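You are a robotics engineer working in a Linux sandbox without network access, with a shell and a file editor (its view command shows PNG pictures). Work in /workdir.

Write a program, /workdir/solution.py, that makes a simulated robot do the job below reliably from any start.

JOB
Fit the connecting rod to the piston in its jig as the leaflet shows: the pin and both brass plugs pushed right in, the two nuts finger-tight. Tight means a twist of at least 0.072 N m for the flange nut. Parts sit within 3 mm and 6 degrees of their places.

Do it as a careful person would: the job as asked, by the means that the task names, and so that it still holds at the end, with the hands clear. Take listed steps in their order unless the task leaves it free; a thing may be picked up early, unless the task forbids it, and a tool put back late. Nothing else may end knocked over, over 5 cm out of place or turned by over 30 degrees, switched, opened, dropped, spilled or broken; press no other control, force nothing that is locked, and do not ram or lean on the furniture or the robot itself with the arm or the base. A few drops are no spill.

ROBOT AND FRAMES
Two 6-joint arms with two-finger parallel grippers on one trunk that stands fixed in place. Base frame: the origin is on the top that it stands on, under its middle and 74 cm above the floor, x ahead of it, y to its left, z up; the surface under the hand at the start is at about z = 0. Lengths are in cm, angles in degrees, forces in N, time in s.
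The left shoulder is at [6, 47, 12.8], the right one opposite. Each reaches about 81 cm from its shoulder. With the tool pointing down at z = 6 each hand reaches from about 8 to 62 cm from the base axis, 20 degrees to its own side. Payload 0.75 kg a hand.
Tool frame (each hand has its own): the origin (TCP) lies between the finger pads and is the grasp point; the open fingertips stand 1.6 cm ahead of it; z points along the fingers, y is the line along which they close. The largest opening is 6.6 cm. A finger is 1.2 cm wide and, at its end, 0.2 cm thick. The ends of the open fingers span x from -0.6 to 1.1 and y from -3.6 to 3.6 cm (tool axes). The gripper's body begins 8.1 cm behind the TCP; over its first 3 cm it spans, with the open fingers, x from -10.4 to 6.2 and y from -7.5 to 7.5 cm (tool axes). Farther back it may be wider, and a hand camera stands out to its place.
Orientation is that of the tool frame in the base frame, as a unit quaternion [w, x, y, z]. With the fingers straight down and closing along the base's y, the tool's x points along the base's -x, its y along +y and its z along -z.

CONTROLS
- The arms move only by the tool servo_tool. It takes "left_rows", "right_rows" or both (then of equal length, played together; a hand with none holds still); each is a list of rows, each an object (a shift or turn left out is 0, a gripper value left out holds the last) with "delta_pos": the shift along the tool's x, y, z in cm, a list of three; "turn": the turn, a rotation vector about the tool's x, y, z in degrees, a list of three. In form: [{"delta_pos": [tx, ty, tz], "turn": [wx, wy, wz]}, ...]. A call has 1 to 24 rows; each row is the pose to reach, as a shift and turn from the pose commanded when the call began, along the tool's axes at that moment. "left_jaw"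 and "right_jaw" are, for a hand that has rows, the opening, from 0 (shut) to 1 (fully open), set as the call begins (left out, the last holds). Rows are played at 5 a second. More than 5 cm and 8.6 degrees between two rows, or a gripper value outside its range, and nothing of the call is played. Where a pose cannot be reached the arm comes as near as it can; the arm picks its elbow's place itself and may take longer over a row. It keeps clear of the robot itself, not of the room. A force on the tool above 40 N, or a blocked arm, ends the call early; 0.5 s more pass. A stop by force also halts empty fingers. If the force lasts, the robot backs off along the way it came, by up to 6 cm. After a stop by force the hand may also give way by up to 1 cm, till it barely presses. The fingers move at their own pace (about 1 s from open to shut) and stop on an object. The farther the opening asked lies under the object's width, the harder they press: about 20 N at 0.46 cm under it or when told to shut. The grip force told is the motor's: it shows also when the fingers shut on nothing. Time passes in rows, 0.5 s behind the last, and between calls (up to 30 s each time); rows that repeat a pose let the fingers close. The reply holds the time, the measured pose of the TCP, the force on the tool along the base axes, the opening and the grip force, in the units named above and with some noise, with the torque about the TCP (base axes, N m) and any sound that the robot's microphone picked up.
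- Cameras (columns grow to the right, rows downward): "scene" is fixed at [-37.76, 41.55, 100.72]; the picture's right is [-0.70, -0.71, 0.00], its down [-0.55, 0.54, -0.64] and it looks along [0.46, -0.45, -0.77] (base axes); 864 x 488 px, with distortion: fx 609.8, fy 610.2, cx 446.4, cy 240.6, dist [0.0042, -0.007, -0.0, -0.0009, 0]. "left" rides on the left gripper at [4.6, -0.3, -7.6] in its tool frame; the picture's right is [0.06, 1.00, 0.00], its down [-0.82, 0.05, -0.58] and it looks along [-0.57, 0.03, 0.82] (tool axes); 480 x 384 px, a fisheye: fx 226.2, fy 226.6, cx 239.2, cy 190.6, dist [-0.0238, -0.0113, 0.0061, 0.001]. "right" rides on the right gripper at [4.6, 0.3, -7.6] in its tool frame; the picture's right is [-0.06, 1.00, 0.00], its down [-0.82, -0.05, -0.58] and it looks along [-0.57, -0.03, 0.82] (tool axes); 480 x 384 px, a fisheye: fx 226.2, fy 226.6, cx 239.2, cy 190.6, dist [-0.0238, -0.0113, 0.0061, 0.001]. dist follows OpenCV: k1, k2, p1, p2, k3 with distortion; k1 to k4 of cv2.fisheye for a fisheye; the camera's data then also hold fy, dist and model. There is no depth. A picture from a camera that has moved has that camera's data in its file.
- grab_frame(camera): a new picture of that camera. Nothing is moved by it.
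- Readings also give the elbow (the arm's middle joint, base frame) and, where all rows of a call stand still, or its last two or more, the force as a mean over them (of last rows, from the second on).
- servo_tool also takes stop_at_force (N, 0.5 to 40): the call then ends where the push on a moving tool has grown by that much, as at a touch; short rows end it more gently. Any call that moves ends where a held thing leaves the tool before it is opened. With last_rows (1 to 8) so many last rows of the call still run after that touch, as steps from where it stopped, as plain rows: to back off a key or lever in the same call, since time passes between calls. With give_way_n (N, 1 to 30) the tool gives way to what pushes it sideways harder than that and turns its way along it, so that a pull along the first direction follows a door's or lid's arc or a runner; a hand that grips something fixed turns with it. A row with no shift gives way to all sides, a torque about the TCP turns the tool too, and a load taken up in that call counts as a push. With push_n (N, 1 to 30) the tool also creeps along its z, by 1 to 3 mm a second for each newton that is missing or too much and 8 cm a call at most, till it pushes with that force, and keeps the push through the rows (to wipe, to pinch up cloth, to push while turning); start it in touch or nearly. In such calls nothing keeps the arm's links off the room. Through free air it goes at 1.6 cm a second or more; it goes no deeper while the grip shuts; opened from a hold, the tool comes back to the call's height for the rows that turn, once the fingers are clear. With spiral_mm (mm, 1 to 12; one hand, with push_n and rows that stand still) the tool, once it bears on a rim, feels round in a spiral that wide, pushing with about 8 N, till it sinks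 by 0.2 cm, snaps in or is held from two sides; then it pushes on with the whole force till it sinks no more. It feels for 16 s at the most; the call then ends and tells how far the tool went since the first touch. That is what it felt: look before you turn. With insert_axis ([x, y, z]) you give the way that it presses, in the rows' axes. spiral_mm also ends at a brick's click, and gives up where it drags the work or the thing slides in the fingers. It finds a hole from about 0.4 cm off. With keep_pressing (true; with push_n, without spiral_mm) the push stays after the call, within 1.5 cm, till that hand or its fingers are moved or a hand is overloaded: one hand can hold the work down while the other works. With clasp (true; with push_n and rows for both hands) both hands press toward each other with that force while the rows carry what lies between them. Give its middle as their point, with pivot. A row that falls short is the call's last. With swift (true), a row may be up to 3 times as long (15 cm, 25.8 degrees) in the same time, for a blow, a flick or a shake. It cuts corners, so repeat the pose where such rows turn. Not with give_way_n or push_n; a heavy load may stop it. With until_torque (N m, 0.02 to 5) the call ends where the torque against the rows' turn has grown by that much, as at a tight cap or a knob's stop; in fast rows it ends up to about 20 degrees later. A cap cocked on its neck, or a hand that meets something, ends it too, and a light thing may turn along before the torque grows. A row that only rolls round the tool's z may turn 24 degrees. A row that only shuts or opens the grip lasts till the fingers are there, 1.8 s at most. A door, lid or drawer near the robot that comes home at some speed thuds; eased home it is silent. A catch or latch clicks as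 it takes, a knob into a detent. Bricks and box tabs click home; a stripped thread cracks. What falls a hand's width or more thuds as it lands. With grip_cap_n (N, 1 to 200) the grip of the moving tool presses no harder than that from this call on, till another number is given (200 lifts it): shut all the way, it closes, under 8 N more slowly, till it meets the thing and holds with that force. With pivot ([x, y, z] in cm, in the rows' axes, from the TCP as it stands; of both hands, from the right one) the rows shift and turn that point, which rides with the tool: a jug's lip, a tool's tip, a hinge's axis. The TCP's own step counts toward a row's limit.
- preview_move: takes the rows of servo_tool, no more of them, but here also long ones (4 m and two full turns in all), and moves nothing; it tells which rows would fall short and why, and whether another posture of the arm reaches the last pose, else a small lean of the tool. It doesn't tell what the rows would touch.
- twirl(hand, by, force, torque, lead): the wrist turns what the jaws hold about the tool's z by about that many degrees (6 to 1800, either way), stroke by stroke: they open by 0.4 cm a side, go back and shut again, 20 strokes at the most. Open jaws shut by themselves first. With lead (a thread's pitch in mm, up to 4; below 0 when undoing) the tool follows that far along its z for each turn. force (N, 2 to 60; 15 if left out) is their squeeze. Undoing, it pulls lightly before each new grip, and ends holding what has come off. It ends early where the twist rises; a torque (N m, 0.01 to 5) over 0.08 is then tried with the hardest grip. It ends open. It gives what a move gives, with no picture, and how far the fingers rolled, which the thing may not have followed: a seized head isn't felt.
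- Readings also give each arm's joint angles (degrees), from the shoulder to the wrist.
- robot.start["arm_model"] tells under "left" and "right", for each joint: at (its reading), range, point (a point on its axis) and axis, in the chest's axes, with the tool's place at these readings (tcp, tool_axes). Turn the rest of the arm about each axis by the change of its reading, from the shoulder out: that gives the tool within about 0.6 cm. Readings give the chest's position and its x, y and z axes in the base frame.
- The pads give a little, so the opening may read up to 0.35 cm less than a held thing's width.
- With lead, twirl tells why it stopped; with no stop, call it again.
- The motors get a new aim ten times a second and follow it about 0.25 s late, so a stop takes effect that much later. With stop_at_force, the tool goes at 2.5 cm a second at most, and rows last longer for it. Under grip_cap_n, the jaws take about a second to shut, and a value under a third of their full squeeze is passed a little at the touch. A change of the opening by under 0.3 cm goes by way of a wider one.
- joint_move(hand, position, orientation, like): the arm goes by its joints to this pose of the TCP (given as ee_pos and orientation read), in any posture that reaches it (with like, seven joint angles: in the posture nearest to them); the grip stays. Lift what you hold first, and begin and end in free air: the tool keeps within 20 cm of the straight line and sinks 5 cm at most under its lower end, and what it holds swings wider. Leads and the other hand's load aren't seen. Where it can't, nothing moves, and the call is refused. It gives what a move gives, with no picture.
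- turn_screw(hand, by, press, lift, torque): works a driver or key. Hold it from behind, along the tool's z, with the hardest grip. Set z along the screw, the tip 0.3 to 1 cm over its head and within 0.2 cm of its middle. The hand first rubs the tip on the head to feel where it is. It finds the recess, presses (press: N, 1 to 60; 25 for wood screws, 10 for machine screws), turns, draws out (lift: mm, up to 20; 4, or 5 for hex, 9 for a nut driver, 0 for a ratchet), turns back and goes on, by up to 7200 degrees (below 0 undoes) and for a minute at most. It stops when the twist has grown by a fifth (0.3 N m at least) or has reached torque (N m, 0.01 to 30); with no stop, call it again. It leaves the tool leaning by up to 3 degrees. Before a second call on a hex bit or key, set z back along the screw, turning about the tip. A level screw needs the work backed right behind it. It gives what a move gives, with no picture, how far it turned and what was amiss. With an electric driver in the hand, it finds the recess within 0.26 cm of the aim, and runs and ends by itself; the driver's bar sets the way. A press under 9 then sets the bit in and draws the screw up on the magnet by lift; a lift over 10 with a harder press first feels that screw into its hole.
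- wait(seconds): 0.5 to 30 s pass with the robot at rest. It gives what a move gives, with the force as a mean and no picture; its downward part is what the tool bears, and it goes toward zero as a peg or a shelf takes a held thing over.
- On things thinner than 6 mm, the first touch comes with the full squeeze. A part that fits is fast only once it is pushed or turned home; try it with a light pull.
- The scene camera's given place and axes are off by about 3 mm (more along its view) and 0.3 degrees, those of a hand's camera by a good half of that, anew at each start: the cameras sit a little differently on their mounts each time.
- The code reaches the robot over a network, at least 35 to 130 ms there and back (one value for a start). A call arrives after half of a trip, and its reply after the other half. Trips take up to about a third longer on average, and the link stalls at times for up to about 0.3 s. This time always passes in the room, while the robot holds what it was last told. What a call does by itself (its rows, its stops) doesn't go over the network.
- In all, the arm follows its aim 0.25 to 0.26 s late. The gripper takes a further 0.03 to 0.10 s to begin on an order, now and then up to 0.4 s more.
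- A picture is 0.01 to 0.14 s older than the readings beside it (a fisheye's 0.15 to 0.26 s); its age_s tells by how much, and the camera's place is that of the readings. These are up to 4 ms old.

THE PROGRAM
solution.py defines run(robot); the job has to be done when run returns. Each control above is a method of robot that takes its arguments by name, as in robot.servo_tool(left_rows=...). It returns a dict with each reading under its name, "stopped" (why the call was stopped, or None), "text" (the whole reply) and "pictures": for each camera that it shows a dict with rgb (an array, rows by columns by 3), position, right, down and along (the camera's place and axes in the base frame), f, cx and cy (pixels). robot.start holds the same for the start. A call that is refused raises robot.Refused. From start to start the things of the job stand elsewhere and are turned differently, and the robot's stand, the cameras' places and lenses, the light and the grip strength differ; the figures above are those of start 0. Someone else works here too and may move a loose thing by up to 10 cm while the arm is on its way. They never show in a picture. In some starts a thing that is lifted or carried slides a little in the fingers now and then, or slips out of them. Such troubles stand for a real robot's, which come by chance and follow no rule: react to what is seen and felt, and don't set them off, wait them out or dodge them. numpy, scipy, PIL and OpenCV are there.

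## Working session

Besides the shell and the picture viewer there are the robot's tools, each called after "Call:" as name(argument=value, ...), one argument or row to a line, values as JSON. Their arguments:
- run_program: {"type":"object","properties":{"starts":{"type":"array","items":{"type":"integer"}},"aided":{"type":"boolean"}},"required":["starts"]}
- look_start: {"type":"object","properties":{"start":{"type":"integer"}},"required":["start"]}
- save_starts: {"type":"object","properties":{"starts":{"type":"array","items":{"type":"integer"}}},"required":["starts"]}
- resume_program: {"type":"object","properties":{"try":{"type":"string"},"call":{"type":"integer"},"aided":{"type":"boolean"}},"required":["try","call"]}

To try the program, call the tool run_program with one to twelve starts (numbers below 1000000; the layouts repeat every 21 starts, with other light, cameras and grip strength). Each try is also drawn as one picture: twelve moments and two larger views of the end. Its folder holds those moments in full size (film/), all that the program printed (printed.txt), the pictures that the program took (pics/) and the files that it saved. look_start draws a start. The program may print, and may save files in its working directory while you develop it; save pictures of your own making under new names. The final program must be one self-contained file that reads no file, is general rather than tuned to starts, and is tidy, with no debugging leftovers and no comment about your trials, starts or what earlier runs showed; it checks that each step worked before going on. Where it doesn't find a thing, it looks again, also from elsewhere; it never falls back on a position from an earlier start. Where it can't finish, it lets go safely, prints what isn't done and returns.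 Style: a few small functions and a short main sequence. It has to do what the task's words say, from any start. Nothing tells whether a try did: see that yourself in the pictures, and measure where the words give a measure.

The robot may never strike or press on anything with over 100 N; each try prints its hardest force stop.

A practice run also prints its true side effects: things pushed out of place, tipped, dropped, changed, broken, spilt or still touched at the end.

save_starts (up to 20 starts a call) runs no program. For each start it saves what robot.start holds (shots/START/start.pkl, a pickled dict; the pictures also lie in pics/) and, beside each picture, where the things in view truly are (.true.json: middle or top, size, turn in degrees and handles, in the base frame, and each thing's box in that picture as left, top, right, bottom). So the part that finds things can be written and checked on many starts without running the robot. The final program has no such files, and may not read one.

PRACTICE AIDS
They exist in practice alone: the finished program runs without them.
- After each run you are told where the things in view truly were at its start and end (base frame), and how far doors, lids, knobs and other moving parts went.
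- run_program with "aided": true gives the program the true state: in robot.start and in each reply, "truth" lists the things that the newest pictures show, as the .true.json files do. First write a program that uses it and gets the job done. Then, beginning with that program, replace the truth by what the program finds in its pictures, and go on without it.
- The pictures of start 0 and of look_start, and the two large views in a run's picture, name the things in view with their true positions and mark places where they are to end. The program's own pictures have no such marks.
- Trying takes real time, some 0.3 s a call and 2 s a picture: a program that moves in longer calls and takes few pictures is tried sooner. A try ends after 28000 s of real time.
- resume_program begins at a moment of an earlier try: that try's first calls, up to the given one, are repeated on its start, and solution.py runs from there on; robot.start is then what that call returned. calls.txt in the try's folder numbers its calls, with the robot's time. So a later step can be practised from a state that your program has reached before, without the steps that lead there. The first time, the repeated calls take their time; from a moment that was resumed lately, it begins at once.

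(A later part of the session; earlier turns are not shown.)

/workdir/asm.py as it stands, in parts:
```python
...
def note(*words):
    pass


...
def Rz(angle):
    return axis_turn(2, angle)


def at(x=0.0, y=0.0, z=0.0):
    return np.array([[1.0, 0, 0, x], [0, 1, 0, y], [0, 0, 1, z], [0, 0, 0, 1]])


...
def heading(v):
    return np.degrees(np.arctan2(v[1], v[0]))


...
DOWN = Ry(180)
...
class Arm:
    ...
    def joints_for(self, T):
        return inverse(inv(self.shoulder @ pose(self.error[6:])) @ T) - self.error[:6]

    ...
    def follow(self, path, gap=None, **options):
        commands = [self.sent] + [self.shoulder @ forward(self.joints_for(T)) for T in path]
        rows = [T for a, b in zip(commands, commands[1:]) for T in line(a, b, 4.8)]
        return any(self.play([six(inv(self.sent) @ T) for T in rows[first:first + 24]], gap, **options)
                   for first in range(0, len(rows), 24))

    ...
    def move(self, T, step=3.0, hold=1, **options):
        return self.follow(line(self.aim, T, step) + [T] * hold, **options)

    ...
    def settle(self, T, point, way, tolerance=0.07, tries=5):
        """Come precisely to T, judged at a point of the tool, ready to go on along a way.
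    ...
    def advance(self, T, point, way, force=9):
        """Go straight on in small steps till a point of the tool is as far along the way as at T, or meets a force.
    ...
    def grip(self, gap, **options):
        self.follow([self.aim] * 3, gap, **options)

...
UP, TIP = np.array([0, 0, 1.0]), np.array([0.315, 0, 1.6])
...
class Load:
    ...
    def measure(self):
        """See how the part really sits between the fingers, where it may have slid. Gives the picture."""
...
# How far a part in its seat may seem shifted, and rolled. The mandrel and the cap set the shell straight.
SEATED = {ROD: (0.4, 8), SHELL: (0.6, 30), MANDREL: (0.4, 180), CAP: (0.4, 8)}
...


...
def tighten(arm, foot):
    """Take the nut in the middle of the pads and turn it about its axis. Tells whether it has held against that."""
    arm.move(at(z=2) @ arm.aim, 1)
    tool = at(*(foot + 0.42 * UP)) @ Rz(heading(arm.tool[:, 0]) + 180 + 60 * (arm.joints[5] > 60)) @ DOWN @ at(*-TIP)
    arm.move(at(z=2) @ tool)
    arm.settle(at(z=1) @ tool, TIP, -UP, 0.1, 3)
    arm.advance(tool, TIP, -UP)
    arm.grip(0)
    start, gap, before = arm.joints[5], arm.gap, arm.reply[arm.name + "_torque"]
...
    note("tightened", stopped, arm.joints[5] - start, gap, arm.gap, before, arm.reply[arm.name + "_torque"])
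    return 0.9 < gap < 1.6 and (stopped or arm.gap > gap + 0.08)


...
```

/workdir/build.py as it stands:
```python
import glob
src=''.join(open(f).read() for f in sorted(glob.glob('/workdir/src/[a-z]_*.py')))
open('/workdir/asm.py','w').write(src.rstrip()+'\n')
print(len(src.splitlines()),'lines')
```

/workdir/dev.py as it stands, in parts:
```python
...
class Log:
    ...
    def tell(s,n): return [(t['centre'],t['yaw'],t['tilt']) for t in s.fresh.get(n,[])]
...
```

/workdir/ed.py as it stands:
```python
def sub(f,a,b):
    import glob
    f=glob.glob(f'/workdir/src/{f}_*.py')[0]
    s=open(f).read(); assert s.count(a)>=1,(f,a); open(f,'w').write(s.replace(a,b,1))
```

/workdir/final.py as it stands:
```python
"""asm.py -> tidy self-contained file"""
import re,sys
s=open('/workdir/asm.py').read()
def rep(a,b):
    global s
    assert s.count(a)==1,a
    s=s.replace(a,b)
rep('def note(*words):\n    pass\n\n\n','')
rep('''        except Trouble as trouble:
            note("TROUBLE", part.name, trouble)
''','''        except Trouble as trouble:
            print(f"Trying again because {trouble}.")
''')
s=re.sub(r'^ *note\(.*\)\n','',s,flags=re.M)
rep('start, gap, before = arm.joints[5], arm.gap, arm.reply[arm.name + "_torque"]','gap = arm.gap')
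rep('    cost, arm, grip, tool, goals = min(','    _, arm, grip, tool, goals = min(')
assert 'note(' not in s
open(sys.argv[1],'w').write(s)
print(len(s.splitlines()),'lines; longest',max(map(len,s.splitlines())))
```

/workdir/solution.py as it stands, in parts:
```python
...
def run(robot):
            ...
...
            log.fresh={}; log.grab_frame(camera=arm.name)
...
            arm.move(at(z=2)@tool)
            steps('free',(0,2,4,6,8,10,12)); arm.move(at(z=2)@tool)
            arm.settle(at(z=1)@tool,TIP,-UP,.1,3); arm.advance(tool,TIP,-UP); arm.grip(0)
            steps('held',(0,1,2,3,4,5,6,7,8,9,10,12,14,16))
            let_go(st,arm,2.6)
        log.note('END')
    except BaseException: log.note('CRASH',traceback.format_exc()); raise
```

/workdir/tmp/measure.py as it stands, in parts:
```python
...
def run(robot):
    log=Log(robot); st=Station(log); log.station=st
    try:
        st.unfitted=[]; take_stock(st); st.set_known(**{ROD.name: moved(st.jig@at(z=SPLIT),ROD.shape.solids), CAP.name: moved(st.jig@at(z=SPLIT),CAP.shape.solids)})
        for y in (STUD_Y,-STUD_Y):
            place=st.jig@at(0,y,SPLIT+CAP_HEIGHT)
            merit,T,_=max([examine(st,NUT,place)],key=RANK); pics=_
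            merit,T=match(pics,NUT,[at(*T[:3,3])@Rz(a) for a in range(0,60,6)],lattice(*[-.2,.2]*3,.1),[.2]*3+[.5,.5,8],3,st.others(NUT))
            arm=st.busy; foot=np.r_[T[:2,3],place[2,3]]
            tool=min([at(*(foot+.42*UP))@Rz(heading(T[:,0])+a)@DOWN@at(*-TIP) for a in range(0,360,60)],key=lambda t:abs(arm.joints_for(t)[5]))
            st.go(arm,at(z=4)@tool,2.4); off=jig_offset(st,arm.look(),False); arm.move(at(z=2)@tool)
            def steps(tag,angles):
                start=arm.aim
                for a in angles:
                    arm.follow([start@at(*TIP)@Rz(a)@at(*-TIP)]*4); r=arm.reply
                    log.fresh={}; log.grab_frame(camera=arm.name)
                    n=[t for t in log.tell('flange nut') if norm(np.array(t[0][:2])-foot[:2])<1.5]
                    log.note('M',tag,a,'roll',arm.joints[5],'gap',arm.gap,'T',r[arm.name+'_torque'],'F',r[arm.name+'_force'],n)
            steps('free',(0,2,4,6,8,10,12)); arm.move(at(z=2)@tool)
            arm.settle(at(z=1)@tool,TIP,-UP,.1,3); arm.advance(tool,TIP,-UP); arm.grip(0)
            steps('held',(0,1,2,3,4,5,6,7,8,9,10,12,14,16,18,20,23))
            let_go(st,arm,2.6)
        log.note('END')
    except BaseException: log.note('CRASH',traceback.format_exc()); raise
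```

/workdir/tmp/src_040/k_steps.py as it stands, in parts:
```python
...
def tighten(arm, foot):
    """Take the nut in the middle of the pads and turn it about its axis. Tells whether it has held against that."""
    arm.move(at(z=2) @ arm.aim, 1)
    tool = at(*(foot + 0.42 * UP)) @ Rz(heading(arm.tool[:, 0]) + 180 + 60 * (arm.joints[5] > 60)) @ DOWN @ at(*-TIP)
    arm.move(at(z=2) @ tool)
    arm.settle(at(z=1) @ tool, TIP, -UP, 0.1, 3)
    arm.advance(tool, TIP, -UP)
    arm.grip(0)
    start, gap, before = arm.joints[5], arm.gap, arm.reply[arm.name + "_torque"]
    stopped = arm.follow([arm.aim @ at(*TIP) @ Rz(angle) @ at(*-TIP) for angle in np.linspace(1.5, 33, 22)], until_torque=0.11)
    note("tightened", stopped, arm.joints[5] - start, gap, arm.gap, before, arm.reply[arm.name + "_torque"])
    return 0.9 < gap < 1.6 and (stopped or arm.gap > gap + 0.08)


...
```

View /workdir/tmp/a.png

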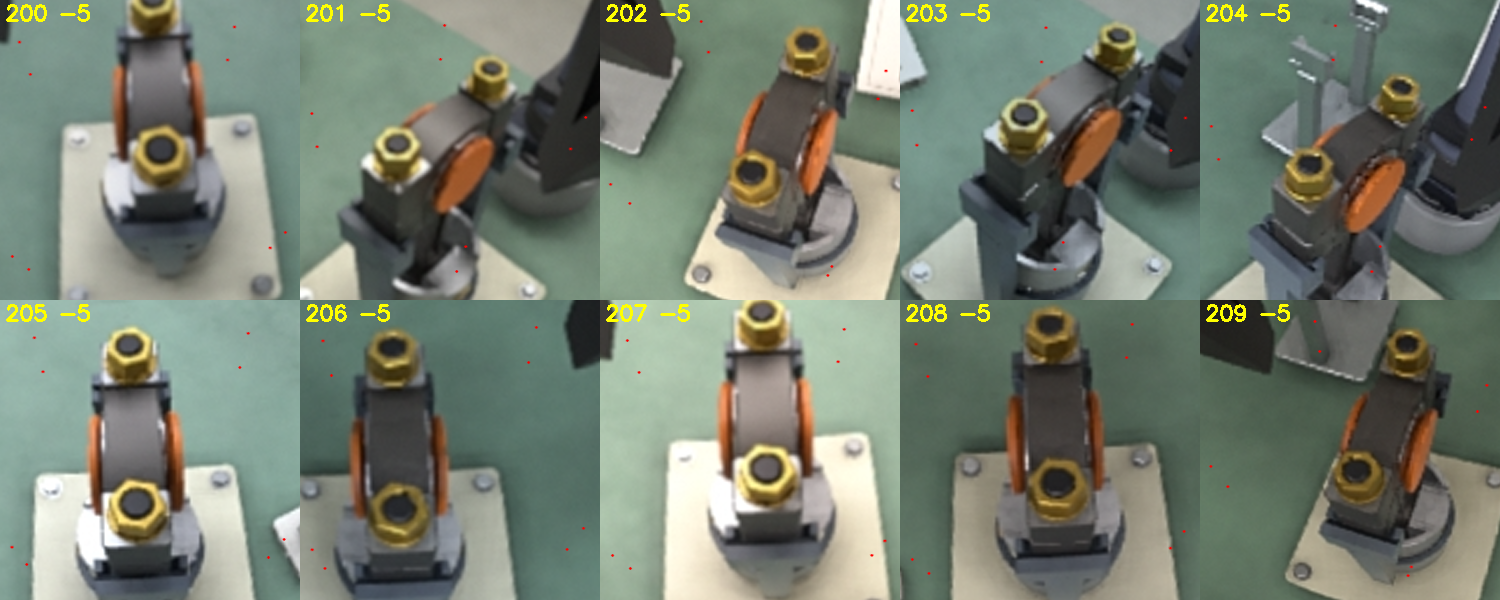

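Call:
resume_program(
  try="044_start209",
  call=823,
  aided=true,
)

```text
start 209: the program ran to its end; ended at 1827 s after 169 calls; force stops 0; side effects: none; picture: runs/045_start209/film.png
truly, at the start (base frame, cm): connecting rod middle [32.1, 11.0, 9.0], turned -90.0 degrees; gudgeon pin middle [0.1, 23.0, 0.8], turned 173.0 degrees; pin plug middle [4.1, 13.8, 0.7], turned 72.0 degrees; pin plug middle [-0.8, 30.8, 0.7], turned -110.0 degrees; rod shell middle [26.9, -3.1, 0.8], turned -13.0 degrees; setting mandrel middle [25.5, -14.7, 1.7], turned -95.0 degrees; rod cap middle [18.9, 14.3, 1.1], turned 102.0 degrees; flange nut middle [-4.4, -23.9, 0.5], turned 52.0 degrees; flange nut middle [0.6, -23.4, 0.5], turned -57.0 degrees; piston middle [16.0, 0.0, 7.1], turned -90.0 degrees; rod holder middle [32.1, 11.0, 6.1], turned -90.0 degrees; leaflet middle [44.8, -26.1, 13.3], turned -79.0 degrees; mandrel holder middle [21.0, -24.0, 1.1], turned -90.0 degrees; pin holder middle [8.0, 26.0, 1.1], turned -90.0 degrees; nut holder middle [9.0, -29.0, 0.9], turned -90.0 degrees
truly, at the end (base frame, cm): connecting rod middle [16.0, 0.0, 13.3], turned -90.0 degrees; setting mandrel middle [16.0, 0.0, 17.2], turned 90.0 degrees; rod cap middle [16.0, 0.0, 18.3], turned 89.0 degrees; flange nut middle [13.4, 0.0, 19.9], turned 61.0 degrees; flange nut middle [18.5, 0.0, 19.9], turned 120.0 degrees; piston middle [16.0, 0.0, 7.1], turned -91.0 degrees; rod holder middle [31.9, 11.3, 6.1], turned -90.0 degrees; mandrel holder middle [21.0, -24.0, 1.1], turned -90.0 degrees; pin holder middle [8.0, 26.0, 1.1], turned -90.0 degrees; nut holder middle [9.0, -29.0, 0.9], turned -90.0 degrees; leaflet middle [44.8, -26.1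, 13.3], turned -79.0 degrees
```

```bash
cd /workdir; cp solution.py tmp/measure.py; cp tmp/final_044.py solution.py; grep -E " M |CRASH|END|!!|examine|Error|Trouble" runs/045_start209/log.txt | cut -c1-200
```

```text
[39 1697s] examine nut 0.32 [-0.03 -0.02  0.   -5.58 -0.08 12.05] TRUE [([13.4, 0.0, 19.9], 76.0, 0), ([18.5, 0.0, 19.9], 134.0, 0)]
[44 1702s] M free 0 roll 28.9 gap 2.4 T [-0.07, 0.0, 0.01] F [1.3, 5.7, 1.5] [([13.4, 0.0, 19.9], 76.0, 0)]
[46 1704s] M free 2 roll 30.4 gap 2.4 T [0.07, -0.03, 0.06] F [0.4, 2.0, -0.2] [([13.4, 0.0, 19.9], 76.0, 0)]
[48 1705s] M free 4 roll 32.69 gap 2.4 T [0.04, 0.03, 0.03] F [-0.3, -2.2, -1.6] [([13.4, 0.0, 19.9], 76.0, 0)]
[50 1707s] M free 6 roll 34.45 gap 2.4 T [0.02, -0.01, 0.05] F [0.7, 1.7, -0.4] [([13.4, 0.0, 19.9], 76.0, 0)]
[52 1708s] M free 8 roll 36.51 gap 2.4 T [0.01, 0.0, 0.05] F [0.0, 0.1, -0.3] [([13.4, 0.0, 19.9], 76.0, 0)]
[54 1710s] M free 10 roll 38.64 gap 2.4 T [-0.03, -0.05, 0.04] F [-0.1, 3.7, 0.4] [([13.4, 0.0, 19.9], 76.0, 0)]
[56 1712s] M free 12 roll 40.67 gap 2.4 T [0.04, 0.02, 0.06] F [-0.3, -2.4, -1.4] [([13.4, 0.0, 19.9], 76.0, 0)]
[70 1731s] M held 0 roll 29.17 gap 1.19 T [-0.01, -0.02, 0.05] F [0.1, 6.0, 2.0] [([13.5, -0.1, 19.9], 76.0, 0)]
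[72 1733s] M held 1 roll 29.93 gap 1.2 T [0.15, -0.03, 0.11] F [0.7, 3.3, 0.8] [([13.5, -0.1, 19.9], 75.0, 0)]
[74 1734s] M held 2 roll 30.73 gap 1.2 T [0.19, -0.04, 0.12] F [0.3, 3.7, -0.8] [([13.5, -0.1, 19.9], 75.0, 1)]
[76 1736s] M held 3 roll 31.58 gap 1.2 T [0.21, -0.02, 0.19] F [-1.5, 2.3, 1.0] [([13.5, -0.1, 19.9], 74.0, 1)]
[78 1738s] M held 4 roll 32.72 gap 1.2 T [0.2, -0.02, 0.18] F [-0.9, 0.8, -0.4] [([13.5, -0.1, 19.9], 73.0, 1)]
[80 1739s] M held 5 roll 33.56 gap 1.2 T [0.1, -0.04, 0.2] F [0.9, 3.4, -0.8] [([13.5, -0.1, 19.9], 72.0, 1)]
[82 1741s] M held 6 roll 34.76 gap 1.2 T [0.2, -0.02, 0.18] F [-0.9, 3.1, 0.3] [([13.5, -0.1, 19.9], 71.0, 1)]
[84 1742s] M held 7 roll 35.31 gap 1.2 T [0.17, -0.06, 0.23] F [0.4, 0.6, -0.8] [([13.5, -0.1, 20.0], 71.0, 1)]
[86 1744s] M held 8 roll 36.68 gap 1.2 T [-0.07, 0.06, 0.16] F [-0.7, 6.3, 0.7] [([13.5, 0.0, 19.9], 70.0, 1)]
[88 1746s] M held 9 roll 37.67 gap 1.2 T [0.13, -0.01, 0.19] F [0.6, 3.6, -0.2] [([13.5, 0.0, 19.9], 69.0, 1)]
[90 1747s] M held 10 roll 38.51 gap 1.2 T [0.14, 0.0, 0.28] F [-0.2, 3.8, 0.4] [([13.5, 0.0, 19.9], 68.0, 1)]
[92 1749s] M held 12 roll 40.39 gap 1.23 T [0.01, -0.03, 0.27] F [-0.1, 2.1, -0.1] [([13.5, 0.0, 19.9], 67.0, 1)]
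[94 1750s] M held 14 roll 42.66 gap 1.23 T [0.24, -0.01, 0.25] F [0.6, 0.6, 0.5] [([13.5, -0.1, 19.9], 65.0, 1)]
[96 1752s] M held 16 roll 44.39 gap 1.24 T [0.26, 0.02, 0.27] F [-0.1, 0.7, 0.0] [([13.5, 0.0, 19.9], 64.0, 1)]
[98 1754s] M held 18 roll 46.33 gap 1.24 T [-0.09, 0.05, 0.26] F [0.3, 5.3, 0.6] [([13.5, 0.0, 19.9], 62.0, 1)]
[100 1755s] M held 20 roll 48.21 gap 1.27 T [0.21, 0.01, 0.26] F [0.2, 4.7, 0.2] [([13.5, 0.0, 19.9], 62.0, 1)]
[102 1757s] M held 23 roll 51.33 gap 1.27 T [0.1, -0.04, 0.28] F [0.2, 3.8, -0.2] [([13.5, 0.0, 19.9], 62.0, 1)]
[108 1768s] examine nut 0.36 [-0.01  0.06  0.08 -0.71 -2.51 12.23] TRUE [([13.5, 0.0, 19.9], 62.0, 0), ([18.6, 0.0, 19.9], 134.0, 0)]
[113 1773s] M free 0 roll 25.19 gap 2.41 T [-0.05, -0.02, 0.02] F [1.8, 5.3, 2.5] [([18.6, 0.0, 19.9], 134.0, 0)]
[115 1775s] M free 2 roll 26.69 gap 2.41 T [0.05, 0.02, 0.05] F [-0.4, -0.5, -1.3] [([18.6, 0.0, 19.9], 134.0, 0)]
[117 1776s] M free 4 roll 28.77 gap 2.41 T [0.03, 0.0, 0.02] F [-0.9, 0.2, -1.0] [([18.6, 0.0, 19.9], 134.0, 0)]
[119 1778s] M free 6 roll 30.78 gap 2.41 T [-0.02, 0.06, 0.02] F [0.2, 3.4, 1.6] [([18.6, 0.0, 19.9], 134.0, 0)]
[121 1780s] M free 8 roll 32.7 gap 2.41 T [0.03, -0.03, 0.06] F [-0.3, -0.6, -2.0] [([18.6, 0.0, 19.9], 134.0, 0)]
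[123 1781s] M free 10 roll 34.9 gap 2.41 T [-0.05, 0.02, 0.0] F [1.2, 2.7, 0.0] [([18.6, 0.0, 19.9], 134.0, 0)]
[125 1783s] M free 12 roll 36.47 gap 2.41 T [0.0, 0.06, 0.06] F [0.7, 3.4, 1.7] [([18.6, 0.0, 19.9], 134.0, 0)]
[135 1798s] M held 0 roll 25.42 gap 1.21 T [-0.04, -0.01, 0.07] F [1.4, 6.1, -0.5] [([18.6, -0.1, 19.9], 134.0, 0)]
[137 1799s] M held 1 roll 26.34 gap 1.21 T [0.15, -0.01, 0.14] F [0.5, 1.6, 0.2] [([18.6, -0.1, 19.9], 133.0, 1)]
[139 1801s] M held 2 roll 27.09 gap 1.22 T [0.15, -0.02, 0.15] F [0.2, 2.9, 0.7] [([18.6, -0.1, 19.9], 132.0, 1)]
[141 1802s] M held 3 roll 28.34 gap 1.22 T [0.15, -0.06, 0.12] F [0.6, 3.2, 0.5] [([18.6, -0.1, 19.9], 131.0, 1)]
[143 1804s] M held 4 roll 29.08 gap 1.22 T [0.08, 0.01, 0.12] F [-0.3, 4.0, 0.5] [([18.6, -0.1, 20.0], 131.0, 1)]
[145 1806s] M held 5 roll 30.3 gap 1.22 T [0.1, 0.04, 0.18] F [-0.2, 2.3, 0.6] [([18.6, -0.1, 20.0], 130.0, 1)]
[147 1807s] M held 6 roll 30.92 gap 1.22 T [0.16, 0.02, 0.17] F [-0.7, 2.6, 0.0] [([18.5, -0.1, 20.0], 129.0, 1)]
[149 1809s] M held 7 roll 32.14 gap 1.22 T [0.14, 0.07, 0.15] F [-0.2, 2.4, 0.8] [([18.5, -0.1, 20.0], 128.0, 1)]
[151 1810s] M held 8 roll 32.92 gap 1.22 T [0.06, -0.08, 0.16] F [0.4, 3.4, -0.2] [([18.5, -0.1, 20.0], 128.0, 1)]
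[153 1812s] M held 9 roll 34.14 gap 1.22 T [0.16, 0.04, 0.21] F [0.6, 2.5, 0.3] [([18.5, -0.1, 20.0], 127.0, 1)]
[155 1814s] M held 10 roll 35.23 gap 1.22 T [0.12, 0.03, 0.22] F [0.1, 2.6, -0.4] [([18.5, -0.1, 20.0], 126.0, 1)]
[157 1816s] M held 12 roll 36.8 gap 1.22 T [0.12, 0.06, 0.23] F [-0.4, 0.6, -0.1] [([18.5, -0.1, 20.0], 125.0, 1)]
[159 1817s] M held 14 roll 38.87 gap 1.22 T [0.2, -0.02, 0.24] F [-0.2, -0.2, -1.0] [([18.5, -0.1, 20.0], 123.0, 1)]
[161 1819s] M held 16 roll 41.02 gap 1.23 T [0.04, 0.02, 0.26] F [-0.1, 4.3, -0.3] [([18.5, -0.1, 20.0], 122.0, 1)]
[163 1820s] M held 18 roll 42.91 gap 1.28 T [0.13, 0.01, 0.25] F [-0.9, -0.2, -1.0] [([18.5, -0.1, 20.0], 121.0, 1)]
[165 1822s] M held 20 roll 44.8 gap 1.29 T [0.11, 0.0, 0.26] F [0.7, 1.1, -0.3] [([18.5, -0.1, 20.0], 121.0, 1)]
[167 1823s] M held 23 roll 47.88 gap 1.28 T [-0.03, 0.07, 0.3] F [0.9, 5.6, 0.3] [([18.5, 0.0, 20.0], 120.0, 0)]
[169 1827s] END
```

```bash
cd /workdir; python - <<'EOF'
from ed import sub
sub('k','''    stopped = arm.follow([arm.aim @ at(*TIP) @ Rz(angle) @ at(*-TIP) for angle in np.linspace(1.5, 33, 22)], until_torque=0.11)
''','''    stroke = [arm.aim @ at(*TIP) @ Rz(angle) @ at(*-TIP) for angle in np.linspace(1.5, 33, 22)]
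    stopped = arm.follow(stroke, until_torque=FINGER_TIGHT)
''')
sub('k','''CAP: (0.4, 8)}
''','''CAP: (0.4, 8)}
FINGER_TIGHT = 0.18     # N m: well over the 0.072 asked for, since the reading of a twist is rough
''')
s=open('tmp/measure.py').read()
s=s.replace('''            steps('free',(0,2,4,6,8,10,12)); arm.move(at(z=2)@tool)
''','''            arm.settle(at(z=1)@tool,TIP,-UP,.1,3); arm.advance(tool,TIP,-UP)
            if y<0: arm.grip(2.4,grip_cap_n=15)
            log.note('TIGHT',tighten(arm,foot),arm.reply[arm.name+'_grip_force']); arm.grip(2.4,grip_cap_n=200); arm.move(at(z=2)@arm.aim)
            log.fresh={}; log.grab_frame(camera=arm.name)
            yaw=[t[1] for t in log.tell('flange nut') if norm(np.array(t[0][:2])-foot[:2])<1.5][0]; log.note('YAW',yaw)
            tool=min([at(*(foot+.42*UP))@Rz(heading(T[:,0])+yaw-(76 if y>0 else 134)+a)@DOWN@at(*-TIP) for a in range(0,360,60)],key=lambda t:abs(arm.joints_for(t)[5]))
            arm.move(at(z=2)@tool)
            steps('free',(0,2,4,6,8,10,12)); arm.move(at(z=2)@tool)
''').replace("(0,1,2,3,4,5,6,7,8,9,10,12,14,16,18,20,23)","(0,1,2,3,4,5,6,7,8,9,10,12,14,16)")
open('solution.py','w').write(s)
EOF
python build.py
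```

```text
1684 lines
```

Call:
resume_program(
  try="044_start209",
  call=823,
  aided=true,
)

```text
start 209: the program ran to its end; ended at 1879 s after 194 calls; force stops 0; side effects: none; picture: runs/046_start209/film.png
truly, at the start (base frame, cm): connecting rod middle [32.1, 11.0, 9.0], turned -90.0 degrees; gudgeon pin middle [0.1, 23.0, 0.8], turned 173.0 degrees; pin plug middle [4.1, 13.8, 0.7], turned 72.0 degrees; pin plug middle [-0.8, 30.8, 0.7], turned -110.0 degrees; rod shell middle [26.9, -3.1, 0.8], turned -13.0 degrees; setting mandrel middle [25.5, -14.7, 1.7], turned -95.0 degrees; rod cap middle [18.9, 14.3, 1.1], turned 102.0 degrees; flange nut middle [-4.4, -23.9, 0.5], turned 52.0 degrees; flange nut middle [0.6, -23.4, 0.5], turned -57.0 degrees; piston middle [16.0, 0.0, 7.1], turned -90.0 degrees; rod holder middle [32.1, 11.0, 6.1], turned -90.0 degrees; leaflet middle [44.8, -26.1, 13.3], turned -79.0 degrees; mandrel holder middle [21.0, -24.0, 1.1], turned -90.0 degrees; pin holder middle [8.0, 26.0, 1.1], turned -90.0 degrees; nut holder middle [9.0, -29.0, 0.9], turned -90.0 degrees
truly, at the end (base frame, cm): connecting rod middle [16.0, 0.0, 13.3], turned -90.0 degrees; setting mandrel middle [16.0, 0.0, 17.2], turned 90.0 degrees; rod cap middle [16.0, 0.0, 18.3], turned 89.0 degrees; flange nut middle [13.5, 0.0, 19.9], turned 62.0 degrees; flange nut middle [18.6, 0.0, 19.9], turned 121.0 degrees; piston middle [16.0, 0.0, 7.1], turned -90.0 degrees; rod holder middle [31.9, 11.3, 6.1], turned -90.0 degrees; mandrel holder middle [21.0, -24.0, 1.1], turned -90.0 degrees; pin holder middle [8.0, 26.0, 1.1], turned -90.0 degrees; nut holder middle [9.0, -29.0, 0.9], turned -90.0 degrees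; leaflet middle [44.8, -26.1, 13.3], turned -79.0 degrees
```

```bash
cd /workdir; python final.py solution.py; grep -E " M |CRASH|END|!!|TIGHT|tightened|YAW|Error|Trouble" runs/046_start209/log.txt | sed -E 's/ F \[[^]]*\]//' | cut -c1-170
```

```text
1660 lines; longest 136
[57 1730s] !! servo_tool ['stopped in row 7 (right hand): the torque grew by the amount asked; the commanded pose is now the measured one']
[57 1730s] tightened True 8.65 1.23 1.23 [0.0, 0.0, 0.05] [-0.08, 0.08, -0.09]
[57 1730s] TIGHT True 33.2
[60 1732s] YAW 70.0
[63 1736s] M free 0 roll -26.66 gap 2.43 T [-0.02, 0.03, -0.03] [([13.4, 0.0, 19.9], 70.0, 0)]
[65 1738s] M free 2 roll -25.27 gap 2.43 T [0.05, -0.04, 0.05] [([13.4, 0.0, 19.9], 70.0, 0)]
[67 1739s] M free 4 roll -23.34 gap 2.43 T [-0.06, 0.01, 0.04] [([13.4, 0.0, 19.9], 70.0, 0)]
[69 1741s] M free 6 roll -21.5 gap 2.43 T [0.04, -0.02, 0.06] [([13.4, 0.0, 19.9], 70.0, 0)]
[71 1742s] M free 8 roll -19.3 gap 2.43 T [0.02, 0.0, 0.07] [([13.4, 0.0, 19.9], 70.0, 0)]
[73 1744s] M free 10 roll -17.34 gap 2.43 T [-0.02, 0.07, 0.03] [([13.4, 0.0, 19.9], 70.0, 0)]
[75 1746s] M free 12 roll -15.41 gap 2.43 T [-0.03, 0.05, 0.05] [([13.4, 0.0, 19.9], 70.0, 0)]
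[88 1764s] M held 0 roll -26.05 gap 1.23 T [-0.01, -0.07, 0.05] [([13.5, 0.0, 19.9], 70.0, 0)]
[90 1765s] M held 1 roll -25.62 gap 1.23 T [0.06, 0.11, 0.13] [([13.5, 0.0, 19.9], 70.0, 0)]
[92 1767s] M held 2 roll -24.7 gap 1.23 T [-0.03, 0.03, 0.12] [([13.5, 0.0, 19.9], 70.0, 0)]
[94 1768s] M held 3 roll -23.57 gap 1.24 T [-0.03, -0.04, 0.14] [([13.5, 0.0, 19.9], 69.0, 0)]
[96 1770s] M held 4 roll -22.68 gap 1.24 T [-0.12, -0.1, 0.07] [([13.5, 0.0, 19.9], 69.0, 1)]
[98 1772s] M held 5 roll -22.03 gap 1.24 T [-0.09, 0.03, 0.16] [([13.5, 0.0, 19.9], 69.0, 0)]
[100 1774s] M held 6 roll -20.8 gap 1.24 T [-0.09, 0.01, 0.21] [([13.5, 0.0, 19.9], 68.0, 0)]
[102 1775s] M held 7 roll -19.72 gap 1.24 T [0.1, -0.07, 0.21] [([13.5, 0.0, 19.9], 67.0, 1)]
[104 1777s] M held 8 roll -19.04 gap 1.25 T [0.0, 0.05, 0.23] [([13.5, 0.0, 19.9], 66.0, 1)]
[106 1778s] M held 9 roll -17.83 gap 1.25 T [0.04, 0.04, 0.21] [([13.5, 0.0, 19.9], 66.0, 0)]
[108 1780s] M held 10 roll -16.73 gap 1.25 T [0.11, -0.07, 0.25] [([13.5, 0.0, 19.9], 65.0, 1)]
[110 1782s] M held 12 roll -14.93 gap 1.25 T [-0.05, -0.05, 0.32] [([13.5, 0.0, 20.0], 64.0, 1)]
[112 1783s] M held 14 roll -12.98 gap 1.26 T [0.0, 0.01, 0.28] [([13.5, 0.0, 20.0], 62.0, 1)]
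[114 1785s] M held 16 roll -10.98 gap 1.26 T [-0.03, -0.02, 0.23] [([13.5, 0.0, 20.0], 62.0, 1)]
[139 1827s] tightened False 32.44 1.25 1.42 [0.05, -0.01, 0.02] [0.05, -0.03, 0.07]
[139 1827s] TIGHT True 16.9
[142 1830s] YAW 131.0
[145 1833s] M free 0 roll 27.03 gap 2.39 T [-0.02, 0.0, -0.05] [([18.6, 0.0, 19.9], 131.0, 0)]
[147 1834s] M free 2 roll 28.52 gap 2.39 T [-0.08, 0.01, 0.04] [([18.6, 0.0, 19.9], 131.0, 0)]
[149 1836s] M free 4 roll 30.16 gap 2.39 T [-0.01, -0.01, 0.04] [([18.6, 0.0, 19.9], 131.0, 0)]
[151 1838s] M free 6 roll 32.46 gap 2.39 T [0.07, -0.02, 0.03] [([18.6, 0.0, 19.9], 131.0, 0)]
[153 1839s] M free 8 roll 34.42 gap 2.39 T [-0.03, 0.02, 0.05] [([18.6, 0.0, 19.9], 131.0, 0)]
[155 1841s] M free 10 roll 36.34 gap 2.39 T [0.02, -0.02, 0.03] [([18.6, 0.0, 19.9], 131.0, 0)]
[157 1842s] M free 12 roll 38.37 gap 2.39 T [-0.06, 0.0, 0.04] [([18.6, 0.0, 19.9], 131.0, 0)]
[166 1855s] M held 0 roll 27.61 gap 1.22 T [0.03, 0.0, -0.01] [([18.6, 0.0, 19.9], 131.0, 0)]
[168 1857s] M held 1 roll 27.79 gap 1.22 T [-0.06, -0.05, 0.14] [([18.6, 0.0, 19.9], 131.0, 0)]
[170 1858s] M held 2 roll 28.98 gap 1.23 T [0.06, 0.0, 0.13] [([18.6, 0.0, 19.9], 131.0, 0)]
[172 1860s] M held 3 roll 29.93 gap 1.23 T [-0.01, 0.01, 0.23] [([18.6, 0.0, 19.9], 130.0, 0)]
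[174 1861s] M held 4 roll 30.81 gap 1.23 T [0.0, 0.08, 0.17] [([18.6, 0.0, 19.9], 129.0, 0)]
[176 1863s] M held 5 roll 31.93 gap 1.23 T [0.07, -0.02, 0.17] [([18.6, 0.0, 19.9], 128.0, 0)]
[178 1865s] M held 6 roll 32.78 gap 1.23 T [0.04, 0.06, 0.15] [([18.6, 0.0, 19.9], 128.0, 0)]
[180 1866s] M held 7 roll 33.92 gap 1.23 T [-0.06, 0.08, 0.18] [([18.6, 0.0, 19.9], 127.0, 0)]
[182 1868s] M held 8 roll 34.64 gap 1.23 T [0.09, -0.01, 0.23] [([18.6, 0.0, 19.9], 126.0, 0)]
[184 1869s] M held 9 roll 35.87 gap 1.23 T [0.05, -0.03, 0.26] [([18.6, 0.0, 19.9], 125.0, 0)]
[186 1871s] M held 10 roll 36.6 gap 1.23 T [-0.04, -0.05, 0.18] [([18.6, 0.0, 19.9], 125.0, 0)]
[188 1873s] M held 12 roll 38.74 gap 1.23 T [0.1, -0.09, 0.26] [([18.6, 0.0, 19.9], 123.0, 0)]
[190 1874s] M held 14 roll 40.55 gap 1.23 T [0.03, -0.05, 0.27] [([18.6, 0.0, 19.9], 122.0, 0)]
[192 1876s] M held 16 roll 42.81 gap 1.24 T [0.08, 0.0, 0.27] [([18.6, 0.0, 19.9], 121.0, 0)]
[194 1879s] END
```

```bash
cd /workdir; python final.py solution.py; diff tmp/final_044.py solution.py; python -c "import solution" && cp solution.py tmp/final_047.py
```

```text
1660 lines; longest 136
1439a1440
> FINGER_TIGHT = 0.18     # N m: well over the 0.072 asked for, since the reading of a twist is rough
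1592c1593,1594
<     stopped = arm.follow([arm.aim @ at(*TIP) @ Rz(angle) @ at(*-TIP) for angle in np.linspace(1.5, 33, 22)], until_torque=0.11)
---
>     stroke = [arm.aim @ at(*TIP) @ Rz(angle) @ at(*-TIP) for angle in np.linspace(1.5, 33, 22)]
>     stopped = arm.follow(stroke, until_torque=FINGER_TIGHT)
```

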